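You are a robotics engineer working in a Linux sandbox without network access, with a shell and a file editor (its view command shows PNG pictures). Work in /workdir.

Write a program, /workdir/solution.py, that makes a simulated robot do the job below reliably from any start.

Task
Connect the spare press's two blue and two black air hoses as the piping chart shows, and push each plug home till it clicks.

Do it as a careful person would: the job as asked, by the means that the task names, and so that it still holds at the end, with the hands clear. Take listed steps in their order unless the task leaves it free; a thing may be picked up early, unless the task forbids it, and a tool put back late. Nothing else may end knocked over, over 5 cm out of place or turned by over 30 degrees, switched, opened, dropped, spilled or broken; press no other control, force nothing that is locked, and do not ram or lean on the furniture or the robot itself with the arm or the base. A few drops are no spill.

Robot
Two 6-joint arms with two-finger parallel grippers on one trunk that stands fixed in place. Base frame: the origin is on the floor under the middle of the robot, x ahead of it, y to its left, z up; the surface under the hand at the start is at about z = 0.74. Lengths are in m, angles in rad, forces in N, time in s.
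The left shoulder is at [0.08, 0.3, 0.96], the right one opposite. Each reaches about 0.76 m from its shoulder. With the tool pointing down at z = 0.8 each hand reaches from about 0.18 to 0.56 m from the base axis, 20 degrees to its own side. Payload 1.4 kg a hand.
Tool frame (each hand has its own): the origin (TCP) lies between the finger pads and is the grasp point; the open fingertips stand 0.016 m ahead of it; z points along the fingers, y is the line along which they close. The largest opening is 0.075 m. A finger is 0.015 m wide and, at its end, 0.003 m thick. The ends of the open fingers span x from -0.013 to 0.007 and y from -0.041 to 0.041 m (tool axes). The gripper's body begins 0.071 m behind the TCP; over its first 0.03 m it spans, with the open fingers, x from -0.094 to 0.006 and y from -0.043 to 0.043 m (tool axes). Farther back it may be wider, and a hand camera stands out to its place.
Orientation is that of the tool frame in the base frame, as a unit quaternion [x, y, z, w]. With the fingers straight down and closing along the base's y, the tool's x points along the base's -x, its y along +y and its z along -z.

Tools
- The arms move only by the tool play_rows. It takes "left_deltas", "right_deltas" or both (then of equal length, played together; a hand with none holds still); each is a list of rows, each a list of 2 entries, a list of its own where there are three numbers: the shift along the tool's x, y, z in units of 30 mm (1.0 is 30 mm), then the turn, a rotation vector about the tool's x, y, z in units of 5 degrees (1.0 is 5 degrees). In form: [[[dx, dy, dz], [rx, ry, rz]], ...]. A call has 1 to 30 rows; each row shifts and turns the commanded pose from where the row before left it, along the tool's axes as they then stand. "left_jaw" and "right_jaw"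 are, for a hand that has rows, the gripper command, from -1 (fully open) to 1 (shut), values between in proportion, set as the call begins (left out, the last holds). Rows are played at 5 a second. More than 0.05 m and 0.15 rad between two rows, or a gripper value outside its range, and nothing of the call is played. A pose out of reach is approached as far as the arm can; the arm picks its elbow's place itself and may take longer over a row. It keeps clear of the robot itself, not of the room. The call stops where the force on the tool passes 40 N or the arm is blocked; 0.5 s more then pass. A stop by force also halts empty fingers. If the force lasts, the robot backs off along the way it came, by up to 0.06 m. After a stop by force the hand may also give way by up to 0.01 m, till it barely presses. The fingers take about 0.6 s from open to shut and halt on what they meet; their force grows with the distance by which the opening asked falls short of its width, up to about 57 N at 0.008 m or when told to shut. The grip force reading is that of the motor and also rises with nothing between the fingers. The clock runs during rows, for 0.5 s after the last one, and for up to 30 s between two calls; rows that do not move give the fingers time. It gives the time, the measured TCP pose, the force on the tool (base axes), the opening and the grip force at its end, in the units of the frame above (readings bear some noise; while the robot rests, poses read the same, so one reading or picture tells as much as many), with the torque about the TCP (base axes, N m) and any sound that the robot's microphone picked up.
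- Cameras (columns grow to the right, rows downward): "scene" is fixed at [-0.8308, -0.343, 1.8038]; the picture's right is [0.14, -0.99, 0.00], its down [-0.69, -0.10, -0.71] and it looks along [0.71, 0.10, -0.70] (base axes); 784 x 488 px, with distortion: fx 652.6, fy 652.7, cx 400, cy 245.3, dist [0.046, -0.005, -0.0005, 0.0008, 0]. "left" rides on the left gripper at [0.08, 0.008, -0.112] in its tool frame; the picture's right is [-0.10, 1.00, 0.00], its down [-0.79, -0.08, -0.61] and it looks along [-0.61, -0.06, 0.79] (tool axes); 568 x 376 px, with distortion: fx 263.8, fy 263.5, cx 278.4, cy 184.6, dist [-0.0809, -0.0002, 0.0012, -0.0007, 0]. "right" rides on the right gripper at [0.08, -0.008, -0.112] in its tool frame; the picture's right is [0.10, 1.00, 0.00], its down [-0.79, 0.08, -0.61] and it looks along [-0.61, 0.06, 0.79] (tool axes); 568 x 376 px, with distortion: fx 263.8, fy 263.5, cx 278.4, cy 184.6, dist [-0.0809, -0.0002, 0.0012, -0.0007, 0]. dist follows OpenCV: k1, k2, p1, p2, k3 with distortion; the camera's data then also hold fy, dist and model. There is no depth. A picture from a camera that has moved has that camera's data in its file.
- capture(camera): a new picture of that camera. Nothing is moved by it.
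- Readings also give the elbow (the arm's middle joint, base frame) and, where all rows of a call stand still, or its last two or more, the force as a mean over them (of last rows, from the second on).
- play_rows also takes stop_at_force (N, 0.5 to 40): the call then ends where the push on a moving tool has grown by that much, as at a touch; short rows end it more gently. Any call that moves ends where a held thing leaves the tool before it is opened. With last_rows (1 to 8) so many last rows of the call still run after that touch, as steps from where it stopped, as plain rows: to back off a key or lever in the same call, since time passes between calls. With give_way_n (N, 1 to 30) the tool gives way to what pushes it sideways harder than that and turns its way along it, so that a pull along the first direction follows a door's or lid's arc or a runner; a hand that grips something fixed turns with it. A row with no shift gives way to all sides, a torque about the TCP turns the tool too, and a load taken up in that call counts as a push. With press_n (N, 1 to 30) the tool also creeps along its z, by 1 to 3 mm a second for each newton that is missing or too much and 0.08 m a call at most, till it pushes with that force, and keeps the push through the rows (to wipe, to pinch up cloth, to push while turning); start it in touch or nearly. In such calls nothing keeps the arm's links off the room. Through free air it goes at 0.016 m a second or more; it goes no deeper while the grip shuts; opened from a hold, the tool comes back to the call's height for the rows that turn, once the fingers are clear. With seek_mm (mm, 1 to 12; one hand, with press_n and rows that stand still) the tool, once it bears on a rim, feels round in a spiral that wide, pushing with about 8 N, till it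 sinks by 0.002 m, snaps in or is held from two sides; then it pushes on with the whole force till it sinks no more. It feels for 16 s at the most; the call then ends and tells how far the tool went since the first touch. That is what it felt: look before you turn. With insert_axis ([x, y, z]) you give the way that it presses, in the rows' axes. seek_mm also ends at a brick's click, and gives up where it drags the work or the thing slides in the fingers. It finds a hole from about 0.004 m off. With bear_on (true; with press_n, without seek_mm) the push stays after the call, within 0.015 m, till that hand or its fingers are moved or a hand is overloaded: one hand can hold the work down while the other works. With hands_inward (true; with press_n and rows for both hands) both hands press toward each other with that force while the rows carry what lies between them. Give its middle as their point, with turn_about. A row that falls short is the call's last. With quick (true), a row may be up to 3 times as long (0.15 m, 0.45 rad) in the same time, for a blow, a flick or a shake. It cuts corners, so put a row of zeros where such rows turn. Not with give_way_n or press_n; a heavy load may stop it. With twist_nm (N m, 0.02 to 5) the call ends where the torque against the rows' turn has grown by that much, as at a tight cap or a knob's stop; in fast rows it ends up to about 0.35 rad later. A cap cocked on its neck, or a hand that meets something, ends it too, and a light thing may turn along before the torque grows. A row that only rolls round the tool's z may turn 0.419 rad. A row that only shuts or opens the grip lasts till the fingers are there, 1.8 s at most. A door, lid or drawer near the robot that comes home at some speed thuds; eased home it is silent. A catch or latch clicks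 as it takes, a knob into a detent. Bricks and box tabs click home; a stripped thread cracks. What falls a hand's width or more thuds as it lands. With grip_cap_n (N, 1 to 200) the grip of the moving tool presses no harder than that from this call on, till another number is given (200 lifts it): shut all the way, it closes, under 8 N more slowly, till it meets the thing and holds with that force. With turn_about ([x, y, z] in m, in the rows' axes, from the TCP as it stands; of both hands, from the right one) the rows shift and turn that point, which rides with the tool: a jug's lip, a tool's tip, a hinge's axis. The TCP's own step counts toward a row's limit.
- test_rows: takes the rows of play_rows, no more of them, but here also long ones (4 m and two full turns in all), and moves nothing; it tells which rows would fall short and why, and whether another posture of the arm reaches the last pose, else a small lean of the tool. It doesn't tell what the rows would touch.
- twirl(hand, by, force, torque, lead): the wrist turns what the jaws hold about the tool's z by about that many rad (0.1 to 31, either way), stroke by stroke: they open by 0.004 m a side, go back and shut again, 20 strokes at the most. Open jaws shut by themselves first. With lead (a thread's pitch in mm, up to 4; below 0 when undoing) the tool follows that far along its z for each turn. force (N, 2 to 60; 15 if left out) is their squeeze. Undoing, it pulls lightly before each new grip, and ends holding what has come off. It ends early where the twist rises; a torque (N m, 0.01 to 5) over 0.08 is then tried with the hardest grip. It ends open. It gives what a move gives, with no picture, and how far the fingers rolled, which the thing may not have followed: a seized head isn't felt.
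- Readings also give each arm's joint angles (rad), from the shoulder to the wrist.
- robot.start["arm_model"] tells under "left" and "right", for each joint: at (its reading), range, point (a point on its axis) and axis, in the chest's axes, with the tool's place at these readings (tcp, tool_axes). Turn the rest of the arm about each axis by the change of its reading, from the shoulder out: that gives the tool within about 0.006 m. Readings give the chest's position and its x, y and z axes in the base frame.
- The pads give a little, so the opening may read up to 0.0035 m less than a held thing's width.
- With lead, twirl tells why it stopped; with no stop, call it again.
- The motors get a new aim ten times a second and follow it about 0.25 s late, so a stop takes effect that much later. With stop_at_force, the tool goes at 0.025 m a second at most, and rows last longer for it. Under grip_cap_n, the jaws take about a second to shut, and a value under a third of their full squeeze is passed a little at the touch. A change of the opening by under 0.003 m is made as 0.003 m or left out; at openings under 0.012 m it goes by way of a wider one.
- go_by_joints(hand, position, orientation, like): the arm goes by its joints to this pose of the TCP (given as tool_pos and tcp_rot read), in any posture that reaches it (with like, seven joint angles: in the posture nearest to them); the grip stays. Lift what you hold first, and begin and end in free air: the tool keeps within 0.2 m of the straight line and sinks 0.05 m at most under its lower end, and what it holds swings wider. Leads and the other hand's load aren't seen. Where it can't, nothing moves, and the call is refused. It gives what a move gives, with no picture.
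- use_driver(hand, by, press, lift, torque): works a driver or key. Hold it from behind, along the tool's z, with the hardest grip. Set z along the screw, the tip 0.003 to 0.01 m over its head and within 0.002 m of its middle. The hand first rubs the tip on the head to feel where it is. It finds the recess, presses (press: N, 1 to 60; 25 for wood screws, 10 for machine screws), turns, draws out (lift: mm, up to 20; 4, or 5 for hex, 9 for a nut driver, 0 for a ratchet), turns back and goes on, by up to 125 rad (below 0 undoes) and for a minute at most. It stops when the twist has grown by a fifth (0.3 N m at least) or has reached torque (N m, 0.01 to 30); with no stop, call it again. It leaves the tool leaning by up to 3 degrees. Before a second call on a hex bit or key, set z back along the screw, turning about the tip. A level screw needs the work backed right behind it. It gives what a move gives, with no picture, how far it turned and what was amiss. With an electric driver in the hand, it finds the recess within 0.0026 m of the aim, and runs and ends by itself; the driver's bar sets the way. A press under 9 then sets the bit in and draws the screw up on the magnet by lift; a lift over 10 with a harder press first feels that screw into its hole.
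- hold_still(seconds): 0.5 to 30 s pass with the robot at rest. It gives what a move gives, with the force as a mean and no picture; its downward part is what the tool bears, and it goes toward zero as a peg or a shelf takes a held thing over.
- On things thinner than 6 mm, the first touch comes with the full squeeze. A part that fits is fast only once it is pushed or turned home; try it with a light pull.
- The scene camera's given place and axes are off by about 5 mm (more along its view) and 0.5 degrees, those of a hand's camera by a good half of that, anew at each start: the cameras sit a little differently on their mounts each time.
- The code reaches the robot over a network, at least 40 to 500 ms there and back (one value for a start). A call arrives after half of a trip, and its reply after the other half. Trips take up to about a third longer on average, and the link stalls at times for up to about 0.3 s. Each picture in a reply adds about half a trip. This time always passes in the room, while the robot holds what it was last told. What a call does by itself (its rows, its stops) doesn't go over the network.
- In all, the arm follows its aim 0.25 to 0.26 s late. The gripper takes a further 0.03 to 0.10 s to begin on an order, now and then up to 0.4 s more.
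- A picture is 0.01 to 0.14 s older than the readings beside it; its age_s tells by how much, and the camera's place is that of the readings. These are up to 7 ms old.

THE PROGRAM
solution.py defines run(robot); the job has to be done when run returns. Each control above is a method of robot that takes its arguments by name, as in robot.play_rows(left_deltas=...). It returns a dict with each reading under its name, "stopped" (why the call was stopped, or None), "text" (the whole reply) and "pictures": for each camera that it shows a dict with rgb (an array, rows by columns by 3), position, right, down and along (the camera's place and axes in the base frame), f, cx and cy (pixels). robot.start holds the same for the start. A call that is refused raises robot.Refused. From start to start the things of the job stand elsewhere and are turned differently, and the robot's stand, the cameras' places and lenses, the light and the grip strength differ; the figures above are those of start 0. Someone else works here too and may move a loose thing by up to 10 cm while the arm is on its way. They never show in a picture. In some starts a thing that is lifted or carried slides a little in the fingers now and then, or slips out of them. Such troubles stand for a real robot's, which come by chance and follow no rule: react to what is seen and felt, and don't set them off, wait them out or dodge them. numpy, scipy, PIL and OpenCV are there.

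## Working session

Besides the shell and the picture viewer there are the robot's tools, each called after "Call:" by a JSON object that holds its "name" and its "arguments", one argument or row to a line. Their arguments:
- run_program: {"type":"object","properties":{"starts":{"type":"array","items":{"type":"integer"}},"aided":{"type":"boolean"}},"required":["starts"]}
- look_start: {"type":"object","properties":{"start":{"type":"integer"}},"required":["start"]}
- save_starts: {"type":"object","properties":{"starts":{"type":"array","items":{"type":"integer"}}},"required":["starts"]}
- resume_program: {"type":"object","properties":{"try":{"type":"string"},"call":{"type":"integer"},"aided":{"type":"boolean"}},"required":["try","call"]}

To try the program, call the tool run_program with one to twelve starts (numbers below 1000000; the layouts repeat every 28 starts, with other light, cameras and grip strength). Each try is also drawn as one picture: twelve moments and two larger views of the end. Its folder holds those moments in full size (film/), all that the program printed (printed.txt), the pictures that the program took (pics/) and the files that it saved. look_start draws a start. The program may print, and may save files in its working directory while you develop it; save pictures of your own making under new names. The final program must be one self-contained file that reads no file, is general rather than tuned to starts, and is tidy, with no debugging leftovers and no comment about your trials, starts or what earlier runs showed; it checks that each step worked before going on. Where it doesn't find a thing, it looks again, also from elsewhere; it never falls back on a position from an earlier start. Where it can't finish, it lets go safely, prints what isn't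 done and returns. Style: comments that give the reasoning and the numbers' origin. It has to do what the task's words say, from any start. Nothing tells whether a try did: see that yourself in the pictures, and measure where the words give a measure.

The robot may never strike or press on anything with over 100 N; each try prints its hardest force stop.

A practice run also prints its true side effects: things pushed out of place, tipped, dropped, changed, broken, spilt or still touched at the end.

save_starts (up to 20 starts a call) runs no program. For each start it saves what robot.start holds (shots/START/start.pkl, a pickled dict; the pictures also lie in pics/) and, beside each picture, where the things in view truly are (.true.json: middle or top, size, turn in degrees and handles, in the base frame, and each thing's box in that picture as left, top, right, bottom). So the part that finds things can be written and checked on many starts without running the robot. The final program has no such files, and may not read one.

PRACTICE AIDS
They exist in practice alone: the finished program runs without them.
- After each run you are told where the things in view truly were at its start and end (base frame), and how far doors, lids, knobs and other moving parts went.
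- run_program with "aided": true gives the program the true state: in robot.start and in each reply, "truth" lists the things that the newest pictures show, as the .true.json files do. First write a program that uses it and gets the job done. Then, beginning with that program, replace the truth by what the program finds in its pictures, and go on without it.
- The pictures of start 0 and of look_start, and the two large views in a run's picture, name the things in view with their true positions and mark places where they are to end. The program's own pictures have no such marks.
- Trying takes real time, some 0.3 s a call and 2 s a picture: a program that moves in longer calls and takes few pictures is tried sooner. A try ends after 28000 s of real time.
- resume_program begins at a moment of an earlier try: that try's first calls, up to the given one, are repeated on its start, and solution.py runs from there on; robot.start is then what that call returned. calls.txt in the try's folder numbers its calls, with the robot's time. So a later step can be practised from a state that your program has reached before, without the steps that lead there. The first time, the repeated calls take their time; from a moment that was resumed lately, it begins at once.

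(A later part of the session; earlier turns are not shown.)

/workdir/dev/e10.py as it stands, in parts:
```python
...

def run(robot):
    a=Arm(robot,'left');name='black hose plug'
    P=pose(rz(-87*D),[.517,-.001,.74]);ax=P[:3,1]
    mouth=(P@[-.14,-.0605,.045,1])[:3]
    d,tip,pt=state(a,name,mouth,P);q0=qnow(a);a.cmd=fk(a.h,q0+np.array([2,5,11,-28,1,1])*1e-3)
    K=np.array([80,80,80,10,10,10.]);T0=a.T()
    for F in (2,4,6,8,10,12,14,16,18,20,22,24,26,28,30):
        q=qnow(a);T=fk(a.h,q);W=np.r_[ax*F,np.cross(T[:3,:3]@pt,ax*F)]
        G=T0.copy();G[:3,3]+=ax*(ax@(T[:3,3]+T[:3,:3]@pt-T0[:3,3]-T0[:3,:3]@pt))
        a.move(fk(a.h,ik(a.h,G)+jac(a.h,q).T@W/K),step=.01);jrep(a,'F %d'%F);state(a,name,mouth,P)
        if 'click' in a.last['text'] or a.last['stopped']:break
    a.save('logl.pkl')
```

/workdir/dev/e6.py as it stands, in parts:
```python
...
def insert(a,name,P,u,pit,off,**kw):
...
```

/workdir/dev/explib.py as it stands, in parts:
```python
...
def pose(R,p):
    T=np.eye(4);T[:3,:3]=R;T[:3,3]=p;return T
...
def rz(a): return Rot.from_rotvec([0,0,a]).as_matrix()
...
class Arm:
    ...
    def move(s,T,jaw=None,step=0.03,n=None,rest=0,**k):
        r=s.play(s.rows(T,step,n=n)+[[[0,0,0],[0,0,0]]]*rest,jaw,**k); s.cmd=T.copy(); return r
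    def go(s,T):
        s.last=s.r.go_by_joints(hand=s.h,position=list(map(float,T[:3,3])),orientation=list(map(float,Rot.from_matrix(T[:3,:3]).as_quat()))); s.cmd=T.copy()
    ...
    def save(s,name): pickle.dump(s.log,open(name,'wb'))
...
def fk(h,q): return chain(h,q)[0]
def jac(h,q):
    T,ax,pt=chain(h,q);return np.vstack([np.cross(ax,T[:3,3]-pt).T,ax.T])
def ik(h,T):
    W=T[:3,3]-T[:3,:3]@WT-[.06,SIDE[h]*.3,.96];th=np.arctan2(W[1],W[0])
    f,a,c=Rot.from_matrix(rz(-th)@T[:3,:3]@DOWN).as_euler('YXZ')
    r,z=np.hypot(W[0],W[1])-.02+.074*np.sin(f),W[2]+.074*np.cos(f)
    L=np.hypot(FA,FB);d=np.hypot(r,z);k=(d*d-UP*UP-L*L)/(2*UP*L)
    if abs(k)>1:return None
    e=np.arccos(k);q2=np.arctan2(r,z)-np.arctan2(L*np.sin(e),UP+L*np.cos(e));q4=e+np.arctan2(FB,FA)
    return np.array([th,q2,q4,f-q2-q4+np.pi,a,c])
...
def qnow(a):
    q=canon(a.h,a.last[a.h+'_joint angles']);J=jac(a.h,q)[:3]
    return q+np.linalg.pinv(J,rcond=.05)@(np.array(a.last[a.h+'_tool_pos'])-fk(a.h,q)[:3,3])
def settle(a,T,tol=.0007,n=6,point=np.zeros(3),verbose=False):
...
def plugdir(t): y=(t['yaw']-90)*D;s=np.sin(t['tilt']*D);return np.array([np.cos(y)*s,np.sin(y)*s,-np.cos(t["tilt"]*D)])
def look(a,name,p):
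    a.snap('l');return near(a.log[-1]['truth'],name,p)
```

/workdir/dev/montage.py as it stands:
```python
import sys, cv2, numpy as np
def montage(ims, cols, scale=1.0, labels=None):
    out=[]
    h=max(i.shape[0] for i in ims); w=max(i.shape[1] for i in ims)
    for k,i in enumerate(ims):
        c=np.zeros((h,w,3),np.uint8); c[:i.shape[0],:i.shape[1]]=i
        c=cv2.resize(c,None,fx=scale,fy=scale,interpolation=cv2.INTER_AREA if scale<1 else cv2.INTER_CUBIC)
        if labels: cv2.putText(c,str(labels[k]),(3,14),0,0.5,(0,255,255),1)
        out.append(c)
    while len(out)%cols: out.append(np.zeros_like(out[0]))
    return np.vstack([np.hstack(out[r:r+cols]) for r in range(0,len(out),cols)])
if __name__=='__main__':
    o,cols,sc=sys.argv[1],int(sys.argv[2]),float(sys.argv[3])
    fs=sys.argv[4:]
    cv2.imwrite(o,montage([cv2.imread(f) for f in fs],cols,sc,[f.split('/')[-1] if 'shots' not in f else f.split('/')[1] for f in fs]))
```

Call:
{"name": "run_program", "arguments": {
  "starts": [13],
  "aided": true
}}

```text
start 13: the program ran to its end; ended at 45 s after 61 calls; force stops 2, the hardest at 54 N; side effects: none; picture: runs/015_start13/film.png
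truly, at the start (base frame, m): blue air hose middle [0.359, 0.106, 0.744]; blue hose plug middle [0.292, 0.014, 0.747], turned -49.0 degrees; blue hose plug middle [0.263, 0.046, 0.747], turned -57.0 degrees; blue air hose middle [0.449, 0.292, 0.748]; blue hose plug middle [0.435, 0.18, 0.747], turned -20.0 degrees; blue hose plug middle [0.394, 0.194, 0.748], turned -31.0 degrees; black air hose middle [-0.085, 0.635, 0.744]; black hose plug middle [-0.021, 0.729, 0.747], turned 133.0 degrees; black hose plug middle [0.008, 0.699, 0.747], turned 125.0 degrees; black air hose middle [-0.031, 0.554, 0.744]; black hose plug middle [0.042, 0.641, 0.747], turned 126.0 degrees; black hose plug middle [0.068, 0.608, 0.747], turned 118.0 degrees; spare press middle [0.247, 0.447, 0.787], turned -49.0 degrees; piping chart middle [0.459, 0.595, 0.873], turned -44.0 degrees
truly, at the end (base frame, m): blue air hose middle [0.359, 0.106, 0.744]; blue hose plug middle [0.292, 0.014, 0.747], turned -49.0 degrees; blue hose plug middle [0.263, 0.046, 0.747], turned -57.0 degrees; blue air hose middle [0.449, 0.292, 0.747]; blue hose plug middle [0.435, 0.18, 0.747], turned -20.0 degrees; blue hose plug middle [0.394, 0.194, 0.747], turned -30.0 degrees; black air hose middle [-0.085, 0.635, 0.744]; black hose plug middle [-0.021, 0.729, 0.747], turned 133.0 degrees; black hose plug middle [0.008, 0.699, 0.747], turned 125.0 degrees; black air hose middle [-0.031, 0.554, 0.744]; black hose plug middle [0.042, 0.641, 0.747], turned 126.0 degrees; black hose plug middle [0.068, 0.608, 0.747], turned 118.0 degrees; spare press middle [0.256, 0.456, 0.787], turned -45.0 degrees; piping chart middle [0.459, 0.595, 0.873], turned -44.0 degrees
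STOP stopped in row 2 (left hand): the force on the tool passed its limit at 54 N (the readings are from after the stop) (hand on the robot's body); the commanded pose is now the measured one
STOP stopped in row 1 (left hand): the arm was blocked (hand on the robot's body); the commanded pose is now the measured one
z 0.04144359353944904
4 s 0.0 [0.9, 0.1, -3.9] 0.026 [([0.247, 0.447, 0.787], -49.0)] None
8 s -6.0 [1.6, 0.3, -2.6] 0.035 [([0.247, 0.447, 0.787], -49.0)] None
12 s -1.4 [-1.2, -1.8, -0.4] 0.039 [([0.247, 0.447, 0.787], -49.0)] None
15 s 21.0 [-0.2, -4.5, 0.3] 0.04 [([0.247, 0.447, 0.787], -49.0)] None
17 s 62.0 [0.0, -3.6, 2.0] 0.042 [([0.247, 0.447, 0.787], -49.0)] None
z 0.012743593539449092
4 s 0.0 [-1.7, -2.2, -0.4] 0.022 [([0.247, 0.447, 0.787], -49.0)] None
8 s 0.1 [-6.5, -4.7, 1.3] 0.043 [([0.247, 0.447, 0.787], -49.0)] None
12 s 1.2 [-8.7, -8.9, 0.4] 0.064 [([0.247, 0.447, 0.787], -49.0)] None
15 s 2.3 [-11.2, -11.4, 1.5] 0.081 [([0.247, 0.447, 0.787], -49.0)] None
17 s 3.4 [-12.5, -12.5, 0.2] 0.091 [([0.247, 0.447, 0.787], -49.0)] None
18.0 s 5.3 [-13.9, -12.4, 2.6] 0.096 [([0.248, 0.448, 0.787], -49.0)] None
19.0 s 7.7 [-15.5, -12.9, 0.8] 0.099 [([0.25, 0.45, 0.787], -48.0)] None
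20.0 s 12.9 [-20.3, -12.6, 2.8] 0.106 [([0.251, 0.451, 0.787], -47.0)] None
21.0 s 17.4 [-19.8, -10.6, 13.5] 0.103 [([0.254, 0.454, 0.787], -46.0)] None
STOP stopped in row 2 (left hand): the force on the tool passed its limit at 40 N (the readings are from after the stop); the commanded pose is now the measured one
22.0 s 30.8 [1.8, -2.1, -0.1] 0.114 [([0.256, 0.456, 0.787], -45.0)] stopped in row 2 (left hand): the force on the tool passed its limit at 40 N (the readings are from after the stop); the commanded pose is now the measured one
```

View /workdir/runs/015_start13/film.png

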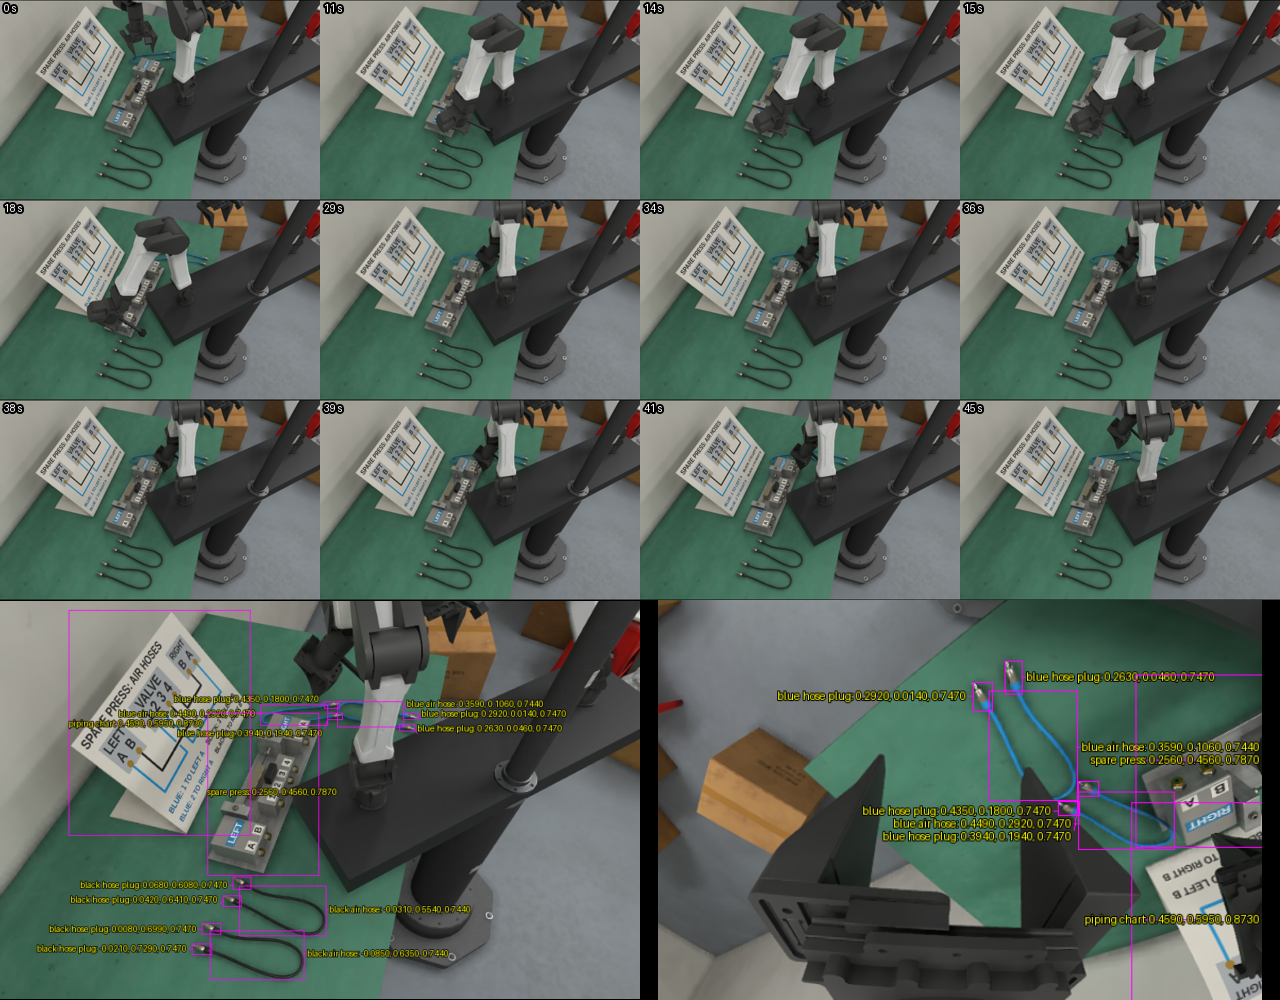

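```bash
cd /workdir; head -14 runs/015_start13/calls.txt; ls runs/015_start13/film runs/015_start13/pics | tr '\n' ' ' | cut -c1-900
```

```text
1 1.8 s go_by_joints
2 3.0 s play_rows
3 4.0 s play_rows
4 4.8 s play_rows
5 5.6 s play_rows
6 5.7 s capture
7 6.5 s play_rows
8 7.2 s go_by_joints
9 8.0 s play_rows
10 8.8 s play_rows
11 9.5 s play_rows
12 10.3 s play_rows
13 11.1 s play_rows
14 11.8 s play_rows
runs/015_start13/film: 00_0s.png 01_11s.png 02_14s.png 03_15s.png 04_18s.png 05_29s.png 06_34s.png 07_36s.png 08_38s.png 09_39s.png 10_41s.png 11_45s.png  runs/015_start13/pics: 000_left.json 000_left.png 000_right.json 000_right.png 000_scene.json 000_scene.png 007_left.json 007_left.png 018_scene.json 018_scene.png 020_scene.json 020_scene.png 022_scene.json 022_scene.png 024_scene.json 024_scene.png 026_scene.json 026_scene.png 035_left.json 035_left.png 045_scene.json 045_scene.png 047_scene.json 047_scene.png 049_scene.json 049_scene.png 051_scene.json 051_scene.png 053_scene.json 053_scene.png 055_scene.json 055_scene.png 057_scene.json 057_scene.png 059_scene.json 059_scene.png 061_scene.json 061_scene.png 063_scene.json 063_scene.png 
```

```bash
cd /workdir; python3 - <<'E'
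s=open('dev/e10.py').read()
s=s[:s.index('def run')]
s+='''
K=np.array([80,80,80,10,10,10.])
def tipof(a,name,mouth,P):
    t=look(a,name,a.T()[:3,3]);d=plugdir(t);tip=np.array(t['centre'])+d*.02;M=a.T()
    return (tip-mouth)@P[:3,:3]*1e3,d@P[:3,:3],M[:3,:3].T@(tip-M[:3,3]),d
def align(a,name,mouth,P,off,ang=np.zeros(3)):
    ax=Rot.from_rotvec(P[:3,:3]@ang).as_matrix()@P[:3,1]
    for back in (.006,.002):
        _,_,pt,d=tipof(a,name,mouth,P);M=a.T()
        w=np.cross(d,ax);n=np.linalg.norm(w);w*=min(1,.2/(n+1e-9))*(n>.025)
        Rn=Rot.from_rotvec(w).as_matrix()@M[:3,:3]
        T=pose(Rn,mouth+P[:3,:3]@off-P[:3,1]*back-Rn@pt);settle(a,T,point=pt,n=5)
    return T,pt
def push(a,T0,pt,ax,F,down=0,lead=.002):
    q=qnow(a);T=fk(a.h,q);f=ax*F-[0,0,down];W=np.r_[f,np.cross(T[:3,:3]@pt,f)]
    s=ax@(T[:3,3]+T[:3,:3]@pt-T0[:3,3]-T0[:3,:3]@pt);G=T0.copy();G[:3,3]+=ax*(s+lead)
    a.move(fk(a.h,ik(a.h,G)+jac(a.h,q).T@W/K),step=.012)
'''
open('dev/lib2.py','w').write(s)
open('dev/e13.py','w').write('''
def run(robot):
    a=Arm(robot,'left');name='black hose plug';a.go(a.T())
    P=pose(rz(-87*D),[.5175,-.001,.74]);ax=P[:3,1]
    mouth=(P@[-.1405,-.059,.046,1])[:3]
    for du,dz in ((0,0),(1.5,0),(3,0),(-1.5,0),(-3,0),(0,1.5),(0,3),(0,-1.5),(0,-3),(4.5,0),(0,4.5)):
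        T,pt=align(a,name,mouth,P,np.array([du,0,dz])*1e-3);o=str((du,dz))+' '+str(tipof(a,name,mouth,P)[0].round(1))
        for b in (.002,.004):
            G=T.copy();G[:3,3]+=ax*b;settle(a,G,point=pt,n=1)
        o+=' '+str(tipof(a,name,mouth,P)[0].round(1))
        for F in (3,7,11):
            push(a,T,pt,ax,F);o+=' '+str(tipof(a,name,mouth,P)[0].round(1))
        a.move(a.T(),step=.02);o+=' rel '+str(tipof(a,name,mouth,P)[0].round(1));print(o)
        G=T.copy();G[:3,3]-=ax*.008;a.move(G);settle(a,G,n=2)
    a.save('logl.pkl')
''')
E
cat dev/explib.py dev/lib2.py dev/e13.py > solution.py
```

```text
(no output)
```

Call:
{"name": "resume_program", "arguments": {
  "try": "010_start2",
  "call": 50,
  "aided": true
}}

```text
start 2: the program ran to its end; ended at 313 s after 277 calls; force stops 0; side effects: air hose black1 b is still touched; picture: runs/016_start2/film.png
truly, at the start (base frame, m): blue air hose middle [0.35, -0.299, 0.748]; blue hose plug middle [0.239, -0.319, 0.747], turned -90.0 degrees; blue hose plug middle [0.24, -0.276, 0.747], turned -92.0 degrees; blue air hose middle [0.419, -0.265, 0.746]; blue hose plug middle [0.34, -0.195, 0.747], turned -136.0 degrees; blue hose plug middle [0.314, -0.23, 0.747], turned -114.0 degrees; black air hose middle [0.276, 0.312, 0.744]; black hose plug middle [0.388, 0.296, 0.747], turned 69.0 degrees; black hose plug middle [0.375, 0.258, 0.747], turned 61.0 degrees; black air hose middle [0.393, 0.362, 0.744]; black hose plug middle [0.506, 0.377, 0.747], turned 85.0 degrees; black hose plug middle [0.503, 0.337, 0.747], turned 77.0 degrees; spare press middle [0.517, -0.001, 0.787], turned -87.0 degrees; piping chart middle [0.72, -0.017, 0.873], turned -91.0 degrees
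truly, at the end (base frame, m): blue air hose middle [0.35, -0.299, 0.748]; blue hose plug middle [0.239, -0.319, 0.747], turned -90.0 degrees; blue hose plug middle [0.24, -0.276, 0.747], turned -92.0 degrees; blue air hose middle [0.419, -0.265, 0.746]; blue hose plug middle [0.34, -0.195, 0.747], turned -136.0 degrees; blue hose plug middle [0.314, -0.23, 0.747], turned -114.0 degrees; black air hose middle [0.298, 0.136, 0.759]; black hose plug middle [0.371, 0.237, 0.747], turned 129.0 degrees; black hose plug middle [0.42, 0.135, 0.789], turned 94.0 degrees; black air hose middle [0.393, 0.362, 0.744]; black hose plug middle [0.506, 0.377, 0.747], turned 85.0 degrees; black hose plug middle [0.503, 0.337, 0.747], turned 77.0 degrees; spare press middle [0.518, -0.001, 0.787], turned -87.0 degrees; piping chart middle [0.72, -0.017, 0.873], turned -91.0 degrees
(0, 0) [-0.6 -1.3 -2.4] [-0.9 -0.3 -0.4] [-0.8  0.7 -0.4] [-0.8  1.7 -0.4] [-0.7  2.7 -0.4] rel [-0.8  1.7 -0.4]
(1.5, 0) [ 2.1 -2.4  1. ] [ 3.2 -0.4 -1. ] [ 3.2 -0.4 -1.3] [0.3 1.7 0.3] [0.3 2.7 0.7] rel [ 0.3  1.7 -0.7]
(3, 0) [ 3.4 -2.5  0. ] [ 3.8 -0.5  1. ] [ 3.8 -0.5  1. ] [ 3.8 -0.5  1. ] [ 3.8 -0.5  1. ] rel [ 3.8 -0.5  0.7]
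(-1.5, 0) [-1.2 -0.2  0.3] [-1.9 -0.3 -0.4] [-0.8  0.7 -0.4] [-0.8  1.7 -0. ] [-0.7  2.7 -0. ] rel [-0.7  3.7 -0. ]
(-3, 0) [-2.9 -2.1  0. ] [-2.1  0.8  1. ] [-2.1  0.8  1. ] [-0.1  0.7  0.3] [-1.   2.8  0.3] rel [-1.1  1.8  0.3]
(0, 1.5) [-0.6 -2.2  1. ] [ 1.5 -0.3  4. ] [ 1.5 -0.3  4. ] [ 1.5 -0.3  4. ] [ 1.5 -0.3  4. ] rel [ 1.5 -0.3  4. ]
(0, 3) [-0.9 -2.2  1. ] [-0.8 -0.2  4. ] [-0.8 -0.2  4. ] [-0.8 -0.2  4. ] [-0.8 -0.2  4. ] rel [-0.8 -0.2  4. ]
(0, -1.5) [-0.3 -2.3 -3. ] [ 0.2 -0.3  0.3] [0.2 0.7 0.3] [0.3 1.7 0.3] [0.4 3.7 0.3] rel [0.4 3.7 0.3]
(0, -3) [ 0.7 -2.3 -4. ] [ 1.9  0.6 -2. ] [ 1.9  0.6 -2. ] [ 1.9  0.6 -2. ] [ 0.9  0.7 -2. ] rel [-0.1  0.7 -2. ]
(4.5, 0) [ 2.5 -5.4 -3. ] [5.9 0.4 3. ] [5.9 0.4 3.3] [5.9 0.4 3.3] [5.9 0.4 3.3] rel [5.9 0.4 3.3]
(0, 4.5) [ 0.7 -3.3  2.3] [ 1.2 -0.3  6.3] [ 1.2 -0.3  6.3] [1.2 0.7 6.7] [1.2 0.7 6.7] rel [ 1.2 -0.3  6.3]
```

```bash
cd /workdir; cat dev/pm.py; cat dev/t4.py
```

```text
import sys; sys.path.insert(0,'/workdir/dev')
from explib import *
from scipy.optimize import least_squares
from scipy.ndimage import map_coordinates
G0={'pz': 0.0162, 'bx0': 0.1267, 'bx1': 0.1998, 'by0': -0.0449, 'by1': 0.0527, 'bz': 0.0673, 'vx': 0.0726, 'vy1': -0.0046, 'la': 0.1852, 'lb': 0.144, 'l1': 0.0525, 'l2': 0.0176, 'lw': 0.0112, 'ly0': -0.041, 'ly1': -0.022, 'nx0': 0.1305, 'nx1': 0.1981, 'ny0': 0.0031, 'ny1': 0.0232, 'py': -0.0582, 'pzz': 0.0467, 'kx': 0.0217, 'ky0': -0.017, 'ky1': -0.0032,'kz':.094,'br':.0025,'rr':.0075,'hx':.21,'hy':.065,'pb':0.0}
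def camT(p): return pose(np.array([p['right'],p['down'],p['along']]).T,p['position'])
def proj(p,C,X):
    c=(X-C[:3,3])@C[:3,:3]
    x,y=c[...,0]/c[...,2],c[...,1]/c[...,2]
    k1,k2,p1,p2,k3=p['dist']; r2=x*x+y*y
    d=1+k1*r2+k2*r2*r2+k3*r2**3
    return np.stack([p['f']*(x*d+2*p1*x*y+p2*(r2+2*x*x))+p['cx'],p['fy']*(y*d+p1*(r2+2*y*y)+2*p2*x*y)+p['cy']],-1)
def model(d):
    g=type('g',(),d);X=[];N=[];K=[];Tg=[]
    def seg(a,b,out,kind,n):
        a,b=np.array(a,float),np.array(b,float)
        for t in (np.arange(n)+1)/(n+1): X.append(a+(b-a)*t);N.append(out);K.append(kind);Tg.append(unit(b-a))
    def rect(x0,x1,y0,y1,z,kind,nx,ny):
        seg((x0,y0,z),(x1,y0,z),(0,-1,0),kind,nx);seg((x0,y1,z),(x1,y1,z),(0,1,0),kind,nx)
        seg((x0,y0,z),(x0,y1,z),(-1,0,0),kind,ny);seg((x1,y0,z),(x1,y1,z),(1,0,0),kind,ny)
    for s in (-1,1):
        for x in (g.la,g.lb,g.l1,g.l2):
            rect(s*x-g.lw,s*x+g.lw,g.ly0,g.ly1,g.bz,0,5,4)
            for a in np.arange(8)*np.pi/4:
                o=np.array([np.cos(a),0,np.sin(a)]);t=np.array([-o[2],0,o[0]])
                X.append(np.array([s*x,g.py,g.pzz])+g.br*o);N.append(o);K.append(3);Tg.append(t)
            for a in np.radians([200,235,270,305,340]):
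                o=np.array([np.cos(a),0,np.sin(a)]);t=np.array([-o[2],0,o[0]])
                X.append(np.array([s*x,g.py+.001,g.pzz])+g.rr*o);N.append(o);K.append(4);Tg.append(t)
        a,b=sorted((s*g.nx0,s*g.nx1));rect(a,b,g.ny0,g.ny1,g.bz,1,10,3)
        seg((s*g.hx,-g.hy,g.pz),(s*g.hx,g.hy,g.pz),(s,0,0),2,10)
    seg((-g.hx,-g.hy,g.pz),(g.hx,-g.hy,g.pz),(0,-1,0),6,40)
    seg((-g.hx,-g.hy,g.pb),(g.hx,-g.hy,g.pb),(0,0,-1),2,40)
    seg((-g.hx,g.hy,g.pz),(g.hx,g.hy,g.pz),(0,1,0),2,40)
    seg((-g.kx,g.ky1,g.kz),(g.kx,g.ky1,g.kz),(0,1,0),5,6)
    return np.array(X),np.array(N,float),np.array(Tg),np.array(K)
def boxes(d):
    g=type('g',(),d);e=.0006
    B=[((-g.vx,g.by0,0),(g.vx,g.vy1,g.bz-e)),((-g.kx,g.ky0,0),(g.kx,g.ky1-e,g.kz-e)),((-.21+e,-.065+e,0),(.21-e,.065-e,g.pz-e)),((-.04,.015,0),(.04,.04,.05))]
    for s in (-1,1):
        a,b=sorted((s*g.bx0,s*g.bx1));B.append(((a,g.by0,0),(b,g.by1,g.bz-e)))
        a,b=sorted((s*.106,s*.127));B.append(((a,-.008,0),(b,.05,.085)))
    return np.array(B,float)
def hidden(B,X,c):
    d=c-X;d[np.abs(d)<1e-9]=1e-9
    t0=(B[:,None,0]-X)/d;t1=(B[:,None,1]-X)/d
    lo=np.minimum(t0,t1).max(-1);hi=np.maximum(t0,t1).min(-1)
    return ((hi>np.maximum(lo,0))&(lo<1)).any(0)
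def chans(rgb,sig=.7):
    im=cv2.GaussianBlur(rgb.astype(np.float32),(0,0),sig)
    im/=im.mean()/100
    r,g,b=im[...,0],im[...,1],im[...,2];L=(r+g+b)/3
    # each channel is high inside the feature
    return [L,(b-r),(r-g)*1.5+.2*L,-L,(g-b)*1.0-0.3*L,-L,L]
def gripmask(p):
    im=cv2.GaussianBlur(p['rgb'].astype(np.float32),(0,0),1)
    m=(im.max(2)<np.percentile(im[330:360,200:380].max(2),90)*1.25+8)&(im[...,1]-im[...,0]<12)
    m=cv2.morphologyEx(m.astype(np.uint8),cv2.MORPH_OPEN,np.ones((3,3)))
    n,l=cv2.connectedComponents(m);k=np.bincount(l[330:360,200:380].ravel(),minlength=2);k[0]=0
    m=(l==k.argmax()).astype(np.uint8)
    m=cv2.morphologyEx(m,cv2.MORPH_CLOSE,np.ones((9,9)))
    return cv2.dilate(m,np.ones((7,7)))>0
def geom(p,C,M,B,mask):
    X,N,Tg,K=M
    uv=proj(p,C,X);t=proj(p,C,X+Tg*1e-4)-uv;t/=np.linalg.norm(t,axis=1,keepdims=True)
    n=np.c_[t[:,1],-t[:,0]];n*=np.sign(((proj(p,C,X+N*1e-4)-uv)*n).sum(1))[:,None]
    H,W=p['rgb'].shape[:2]
    ok=(uv[:,0]>3)&(uv[:,0]<W-4)&(uv[:,1]>3)&(uv[:,1]<H-4)&~hidden(B,X,C[:3,3])&(((X-C[:3,3])@C[:3,2])>.03)
    v=C[:3,3]-X;v/=np.linalg.norm(v,axis=1,keepdims=True)
    ok&=~(np.isin(K,(3,4))&(-v[:,1]<.4))
    ok&=~(np.isin(K,(0,1))&(v[:,2]<.3))
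    ok&=~((K==2)&(np.abs(N[:,0])>0)&((v*N).sum(1)>0))
    ok&=~((K==2)&(N[:,2]<0)&(v[:,1]>0))
    if mask is not None: ok=ok&~mask[uv[:,1].round().astype(int).clip(0,H-1),uv[:,0].round().astype(int).clip(0,W-1)]
    return uv,n,ok
def measure(ch,uv,n,K,rng):
    s=np.arange(-rng-1,rng+1.01,.5);P=uv[:,None]+n[:,None]*s[None,:,None]
    V=np.zeros(P.shape[:2])
    for k in np.unique(K): V[K==k]=map_coordinates(ch[k],[P[K==k,:,1],P[K==k,:,0]],order=1,mode='nearest')
    g=V[:,:-2]-V[:,2:];s=s[1:-1]
    j=(g*np.exp(-.5*(s/rng)**2))[:,1:-1].argmax(1)+1;i=np.arange(len(j))
    a,b,c=g[i,j-1],g[i,j],g[i,j+1];den=a-2*b+c
    off=s[j]+.25*np.clip((a-c)/np.minimum(den,-1e-6),-2,2)
    return off,b
def step(C,x): return C@pose(Rot.from_rotvec(x[:3]).as_matrix(),x[3:6])
def coarse(p,C,M,B,mask,R=32):
    ch=chans(p['rgb'],1.3);K=M[3];best=(-1e9,)
    gx=np.array([np.gradient(c,axis=1)*~mask for c in ch]);gy=np.array([np.gradient(c,axis=0)*~mask for c in ch])
    H,W=mask.shape
    for a in np.arange(-R,R+1,2.)/264:
      for b in np.arange(-R,R+1,2.)/264:
        C2=step(C,[a,b,0,0,0,0])
        if a==-R/264 and b==a:
            uv,n,ok=geom(p,C,M,B,None);X=M[0][ok];n=n[ok];k=K[ok]
        u=proj(p,C2,X).round().astype(int);u[:,0]=u[:,0].clip(0,W-1);u[:,1]=u[:,1].clip(0,H-1)
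        sc=np.clip(-(gx[k,u[:,1],u[:,0]]*n[:,0]+gy[k,u[:,1],u[:,0]]*n[:,1]),-3,6).sum()
        if sc>best[0]:best=(sc,C2)
    return best[1]
def track(p,C,M,B,mask,rngs=(5,4,3,2,1.5,1.5)):
    ch=chans(p['rgb'])
    for rng in rngs:
        uv,n,ok=geom(p,C,M,B,mask);off,st=measure(ch,uv[ok],n[ok],M[3][ok],rng)
        g=st>4;idx=np.flatnonzero(ok)[g];tg=uv[idx]+n[idx]*off[g,None];nn=n[idx]
        r=least_squares(lambda x:np.r_[((proj(p,step(C,x),M[0][idx])-tg)*nn).sum(1),x*[10,10,10,30,30,30]],np.zeros(6),loss='cauchy',f_scale=rng/4,x_scale=[1,1,1,.3,.3,.3])
        C=step(C,r.x)
    return C,idx,tg,nn,r.fun[:-6]
def draw(p,C,M,B,mask=None,s=3):
    im=cv2.resize(p['rgb'][:,:,::-1],None,fx=s,fy=s,interpolation=cv2.INTER_CUBIC)
    uv,n,ok=geom(p,C,M,B,mask)
    for u in (uv[ok]+.5)*s-.5: cv2.circle(im,tuple((u*8).round().astype(int)),10,(0,0,255),-1,cv2.LINE_AA,3)
    return im
def gn(f,x,scale,iters=5,eps=1e-5,nprior=0):
    x=np.array(x,float)
    for _ in range(iters):
        r=f(x);J=np.array([(f(x+e*eps)-r)/eps for e in np.eye(len(x))]).T
        w=1/(1+(r/scale)**2)
        if nprior:w[-nprior:]=1
        x=x-np.linalg.solve(J.T@(J*w[:,None])+1e-6*np.eye(len(x)),J.T@(w*r))
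    return x,f(x)
def track(p,C,M,B,mask,rngs=(6,5,4,3,2,1.5,1.5)):
    ch=chans(p['rgb'])
    for rng in rngs:
        uv,n,ok=geom(p,C,M,B,mask);off,st=measure(ch,uv[ok],n[ok],M[3][ok],rng)
        g=st>4;idx=np.flatnonzero(ok)[g];tg=uv[idx]+n[idx]*off[g,None];nn=n[idx]
        x,r=gn(lambda x:np.r_[((proj(p,step(C,x),M[0][idx])-tg)*nn).sum(1),x*[10,10,10,50,50,50]],np.zeros(6),rng/3,3,nprior=6)
        C=step(C,x)
    return C,idx,tg,nn,r[:-6]
from pm import *; from montage import montage; from kin0 import fk_model; from cam import start
L=[l for l in pickle.load(open('runs/004_start7/log.pkl','rb')) if l['tag']!='scene']
P=pose(rz(-77*D),[0.49,0.014,0.74])
G,Cs,_=pickle.load(open('dev/ba.pkl','rb'));G.update(bx0=.1232,bx1=.195,by0=-.047,by1=.048,vx=.0705,vy1=-.007,ky0=-.022)
M=model(G);B=boxes(G)
Ms=[gripmask(l['pic']) for l in L]
for i,l in enumerate(L):
    E=camT(l['pic']);E=pose(E[:3,:3]@Rot.from_rotvec(np.array([4,-.5,-2.2])*D).as_matrix(),E[:3,3]+[.007,-.004,0])
    Cs[i]=coarse(l['pic'],np.linalg.inv(P)@E,M,B,Ms[i],R=10)
names=[n for n in G if n not in('hx','hy','pb','bx0','bx1','by0','by1','vx','vy1','kx','ky0','kz')]
for it in range(4):
    O=[]
    for i,l in enumerate(L):
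        Cs[i],idx,tg,nn,res=track(l['pic'],Cs[i],M,B,Ms[i]);O.append((idx,tg,nn,np.mean(np.abs(res)<.5)))
    use=[i for i in range(len(L)) if O[i][3]>.72 and len(O[i][0])>80]
    print([(len(o[0]),round(float(o[3]),2)) for o in O] if it==3 else len(use))
    def f(x):
        X=model({**G,**dict(zip(names,x[:len(names)]))})[0];y=x[len(names):].reshape(-1,6)
        return np.concatenate([((proj(L[i]['pic'],step(Cs[i],y[k]),X[O[i][0]])-O[i][1])*O[i][2]).sum(1) for k,i in enumerate(use)])
    x,r=gn(f,np.r_[[G[n] for n in names],np.zeros(6*len(use))],.5,3)
    G.update(zip(names,x));M=model(G);B=boxes(G)
    for k,i in enumerate(use):Cs[i]=step(Cs[i],x[len(names):].reshape(-1,6)[k])
print(np.median(np.abs(r)),{n:round(float(G[n]),4) for n in names})
K=np.concatenate([M[3][O[i][0]] for i in use])
for k in range(7): print(k,(K==k).sum(),np.median(r[K==k]).round(2),np.median(np.abs(r[K==k])).round(2))
pickle.dump((G,Cs,use),open('dev/ba2.pkl','wb'))
m=start(7)['arm_model']['right']
def f(x):
    o=[]
    for i in use:
        rd=L[i]['read'];q=np.array(rd['right_joint angles']);T=pose(Rot.from_quat(rd['right_tcp_rot']).as_matrix(),rd['right_tool_pos'])
        X=np.linalg.inv(T)@camT(L[i]['pic'])
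        dq=np.insert(x[:6],2,0)
        E=step(fk_model(m,q+dq)@X,x[6:12]);C=P@pose(rz(x[12]),x[13:16])@Cs[i]
        o.append(np.r_[(C[:3,3]-E[:3,3])*1000,Rot.from_matrix(C[:3,:3]@E[:3,:3].T).as_rotvec()/D*3])
    return np.r_[np.ravel(o),x[6:9]/D/.3,x[9:12]/.003,x[12]/D/.3,x[13:16]/.0003]
r=least_squares(f,np.zeros(16));print(r.x[:6]/D,r.x[6:9]/D,r.x[9:12]*1000,r.x[12]/D,r.x[13:]*1000)
np.set_printoptions(precision=2)
for i,e in zip(use,r.fun[:-10].reshape(-1,6)): print(i,e[:3],e[3:]/3)
cv2.imwrite('dev/m.png',montage([draw(L[i]['pic'],Cs[i],M,B,Ms[i])[100:900,200:1500] for i in (7,15,20,26)],2,.6))
```

```bash
cd /workdir; python3 - <<'E'
import sys,pickle; sys.path.insert(0,'dev')
from montage import montage
import cv2
L=pickle.load(open('runs/004_start7/log.pkl','rb'))
ims=[cv2.cvtColor(l['pic']['rgb'],cv2.COLOR_RGB2BGR) for l in L]
print(len(ims),[l['tag'] for l in L])
cv2.imwrite('/tmp/m.png',montage([ims[i] for i in (0,4,8,12,16,20,23,26,29)],3,1.1,(0,4,8,12,16,20,23,26,29)))
E
```

```text
33 ['(0.2, -0.08, 0.2, 15, 10, 0)', '(0.12, -0.08, 0.2, 15, 10, 0)', '(0.04, -0.08, 0.2, 15, 10, 0)', '(-0.04, -0.08, 0.2, 15, 10, 0)', '(-0.12, -0.08, 0.2, 15, 10, 0)', '(-0.12, -0.01, 0.15, 15, 10, 0)', '(-0.04, -0.01, 0.15, 15, 10, 0)', '(0.04, -0.01, 0.15, 15, 10, 0)', '(0.12, -0.01, 0.15, 15, 10, 0)', '(0.2, -0.01, 0.15, 15, 10, 0)', '(0.2, -0.09, 0.12, 10, 15, 0)', '(0.15, -0.09, 0.12, 10, 15, 0)', '(0.1, -0.09, 0.12, 10, 15, 0)', '(0.05, -0.09, 0.12, 10, 15, 0)', '(0, -0.09, 0.12, 10, 15, 0)', '(-0.05, -0.09, 0.12, 10, 15, 0)', '(-0.1, -0.09, 0.12, 10, 15, 0)', '(-0.15, -0.09, 0.12, 10, 15, 0)', '(-0.15, -0.11, 0.06, 0, 25, 0)', '(-0.1, -0.11, 0.06, 0, 25, 0)', '(-0.05, -0.11, 0.06, 0, 25, 0)', '(0, -0.11, 0.06, 0, 25, 0)', 'scene', '(0.05, -0.11, 0.06, 0, 25, 0)', '(0.1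, -0.11, 0.06, 0, 25, 0)', '(0.15, -0.11, 0.06, 0, 25, 0)', '(0.15, -0.12, 0.05, 0, 0, 0)', '(0.03, -0.12, 0.05, 0, 0, 0)', 'scene', '(0.03, -0.12, 0.05, 40, 10, 0)', '(0.15, -0.12, 0.05, 40, 10, 0)', '(0.15, -0.12, 0.05, -30, 10, 0)', '(0.15, -0.12, 0.2, 0, 0, 0)']
```

View /tmp/m.png

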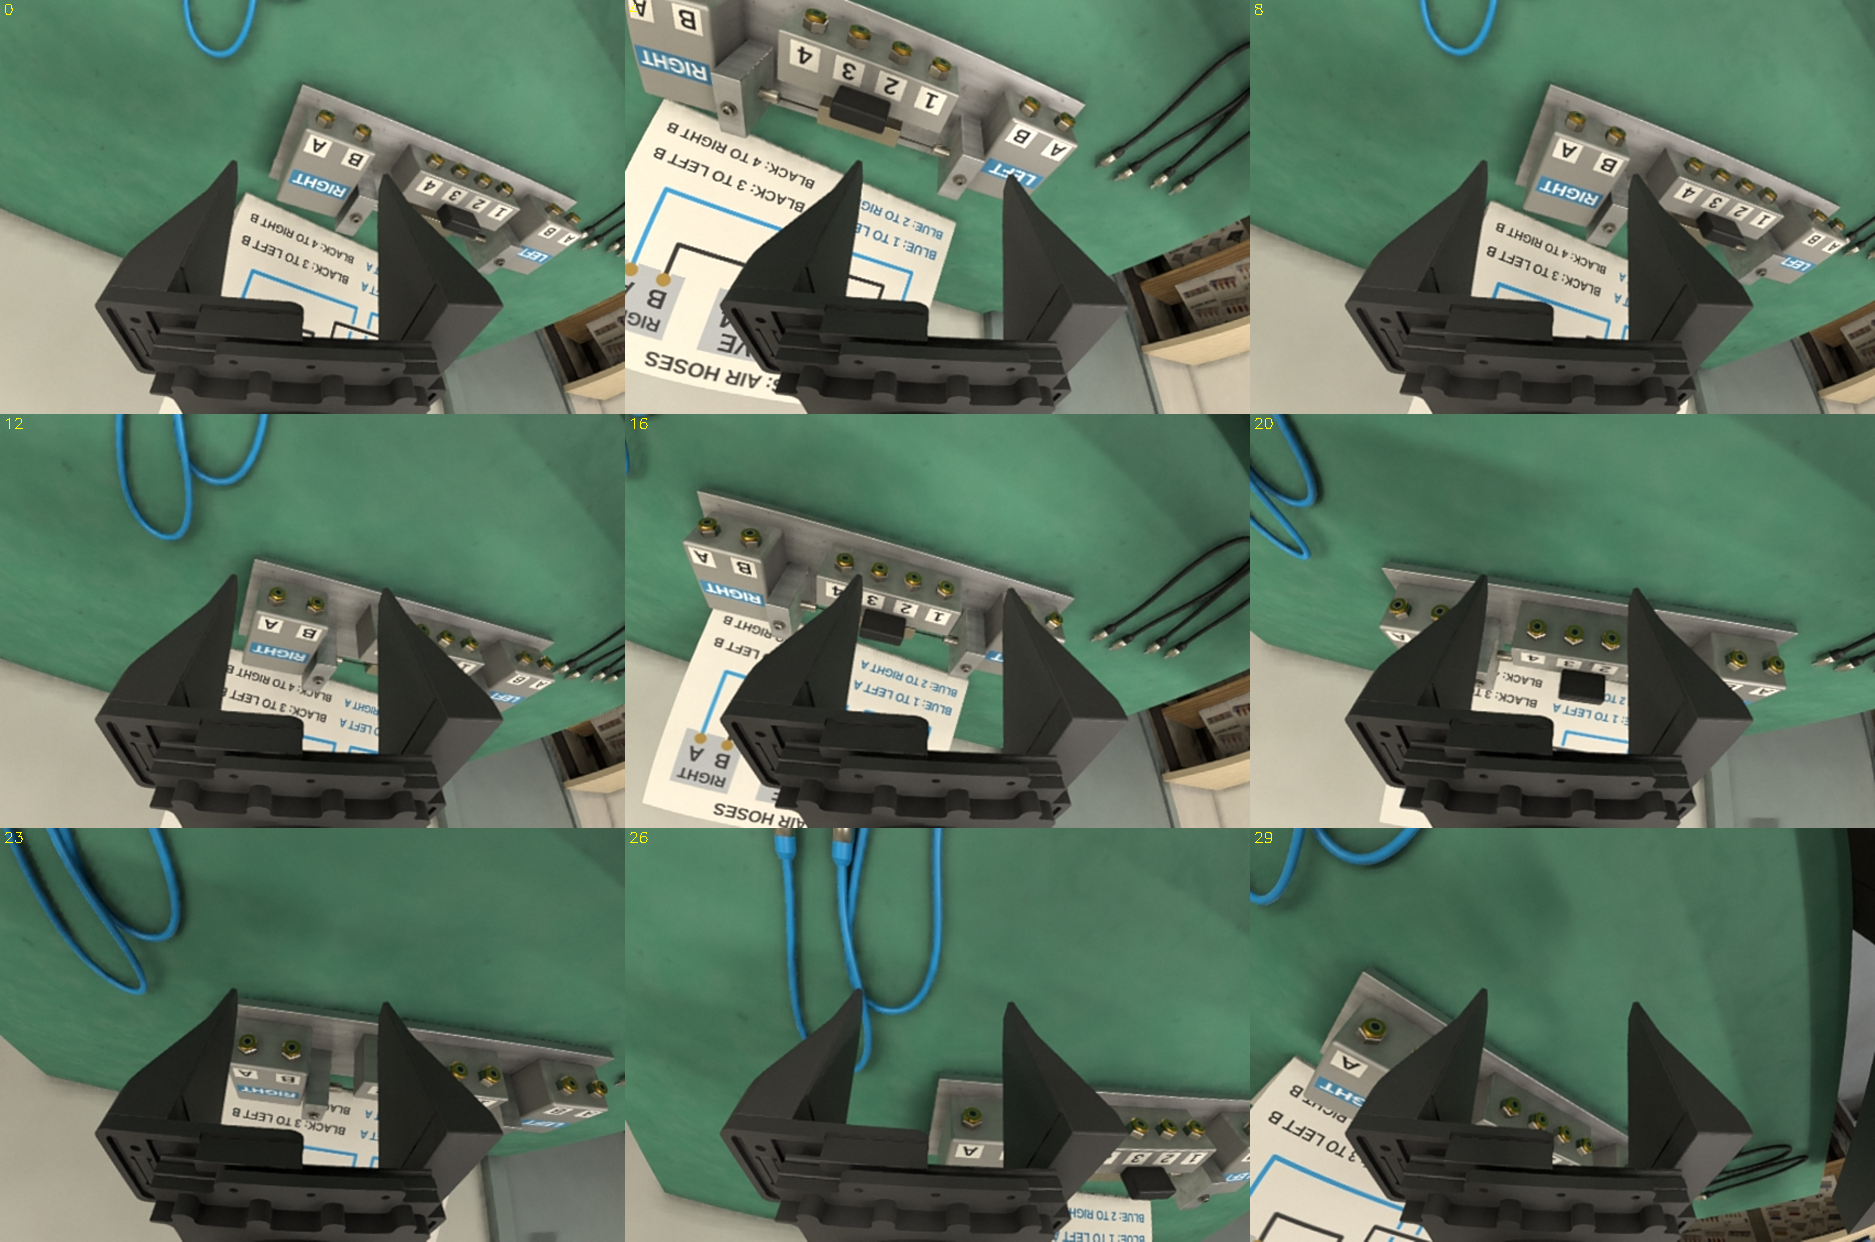

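```bash
cd /workdir; python3 - <<'E'
import sys,pickle; sys.path.insert(0,'dev')
from montage import montage
import cv2
for f in ('logl','logr'):
    L=pickle.load(open(f'runs/005_start7/{f}.pkl','rb'))
    print(f,[(i,l['tag']) for i,l in enumerate(L)])
L=pickle.load(open(f'runs/005_start7/logl.pkl','rb'))
ims=[cv2.cvtColor(l['pic']['rgb'],cv2.COLOR_RGB2BGR) for l in L if l['pic']['rgb'].shape[1]>600]
cv2.imwrite('/tmp/m.png',montage(ims[:6],3,.8,list(range(len(ims)))))
E
```

```text
logl [(0, 'jaw -1'), (1, 'jaw -0.6'), (2, 'jaw -0.2'), (3, 'jaw 0.2'), (4, 'jaw 0.6'), (5, 'jaw 1'), (6, 'jaw -1'), (7, 'above'), (8, 'above'), (9, 'above'), (10, 'down'), (11, 's'), (12, 'shut'), (13, 'lift'), (14, 's'), (15, 'lift'), (16, 's'), (17, 'lift'), (18, 's'), (19, 'lift'), (20, 's'), (21, 'lift'), (22, 's'), (23, 'lift'), (24, 's')]
logr [(0, 'jaw -1'), (1, 'jaw -0.6'), (2, 'jaw -0.2'), (3, 'jaw 0.2'), (4, 'jaw 0.6'), (5, 'jaw 1'), (6, 'jaw -1')]
```

View /tmp/m.png

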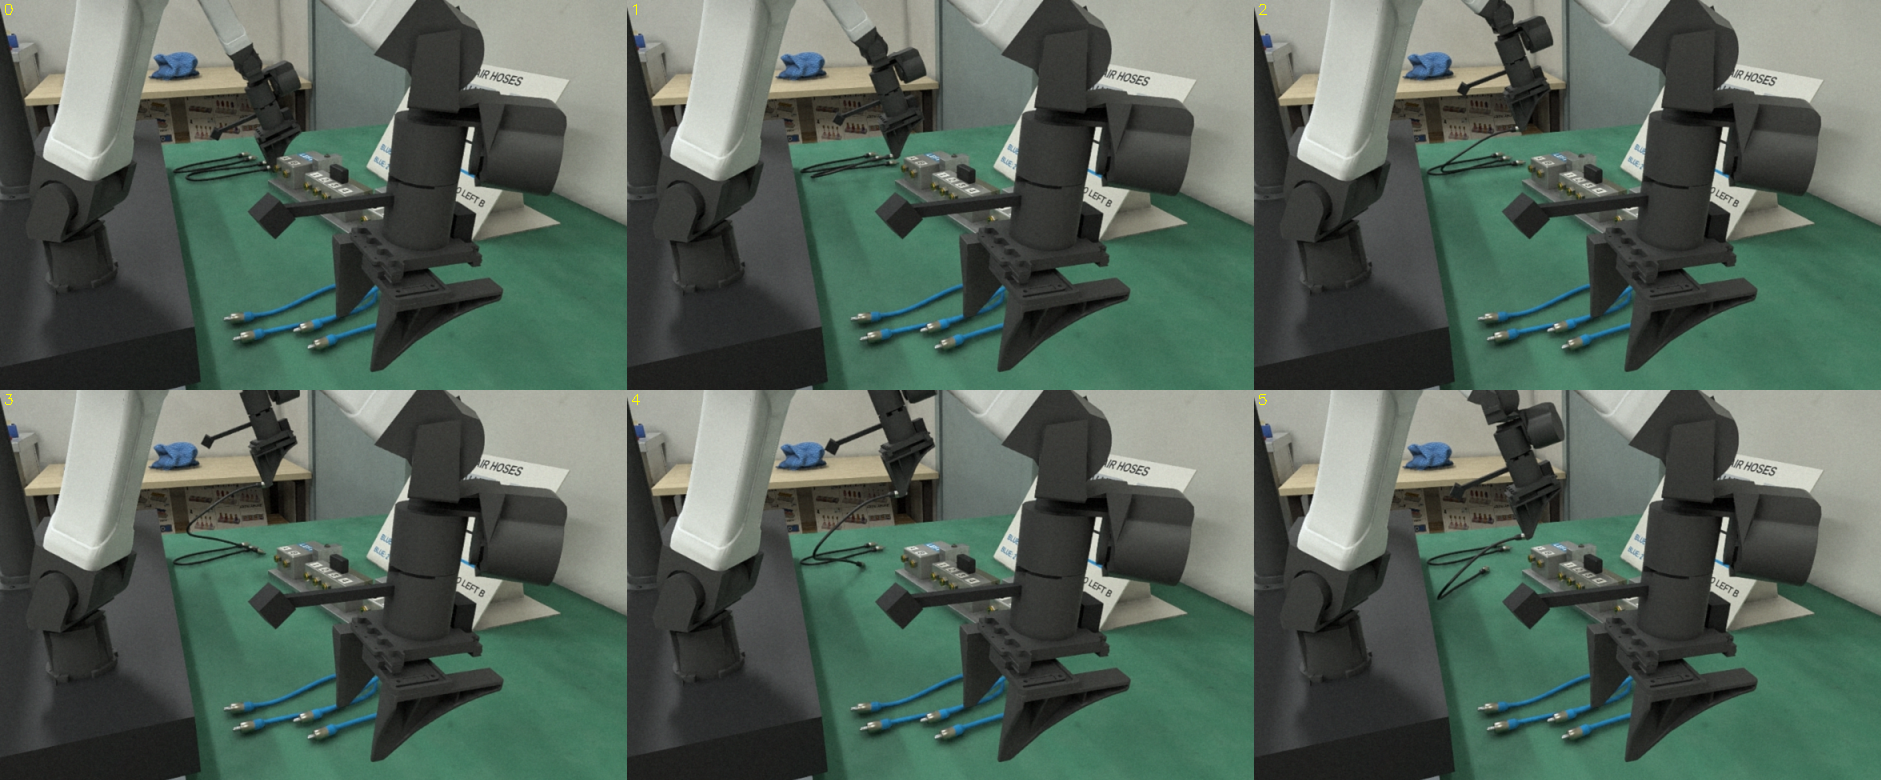

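```bash
cd /workdir; python3 - <<'E'
import sys,pickle; sys.path.insert(0,'dev')
from montage import montage
import cv2,numpy as np
L=pickle.load(open(f'runs/005_start7/logl.pkl','rb'))
g=lambda i:(255*(cv2.cvtColor(L[i]['pic']['rgb'],cv2.COLOR_RGB2BGR)/255.)**.7).astype(np.uint8)
a=montage([g(i)[130:376,60:500] for i in (0,3)],2,2.2)
b=montage([g(i)[110:230,230:340] for i in (9,10,12,13)],4,4.4)
cv2.imwrite('/tmp/m.png',np.vstack([a,b]))
for i in (0,3,9,10,12): print(L[i]['read']['left_width'])
print({k:v for k,v in L[0]['pic'].items() if k!='rgb'})
E
```

```text
0.075
0.03
0.0378
0.0377
0.0122
{'position': array([0.2174, 0.5644, 0.9755]), 'right': array([0.0886, 0.996 , 0.0054]), 'down': array([ 0.794 , -0.0739,  0.6034]), 'along': array([ 0.6014, -0.0492, -0.7974]), 'f': 263.8, 'cx': 278.4, 'cy': 184.6, 'fy': 263.5, 'dist': array([-0.0809, -0.0002,  0.0012, -0.0007,  0.    ]), 'model': 'radial', 'age_s': 0.026}
```

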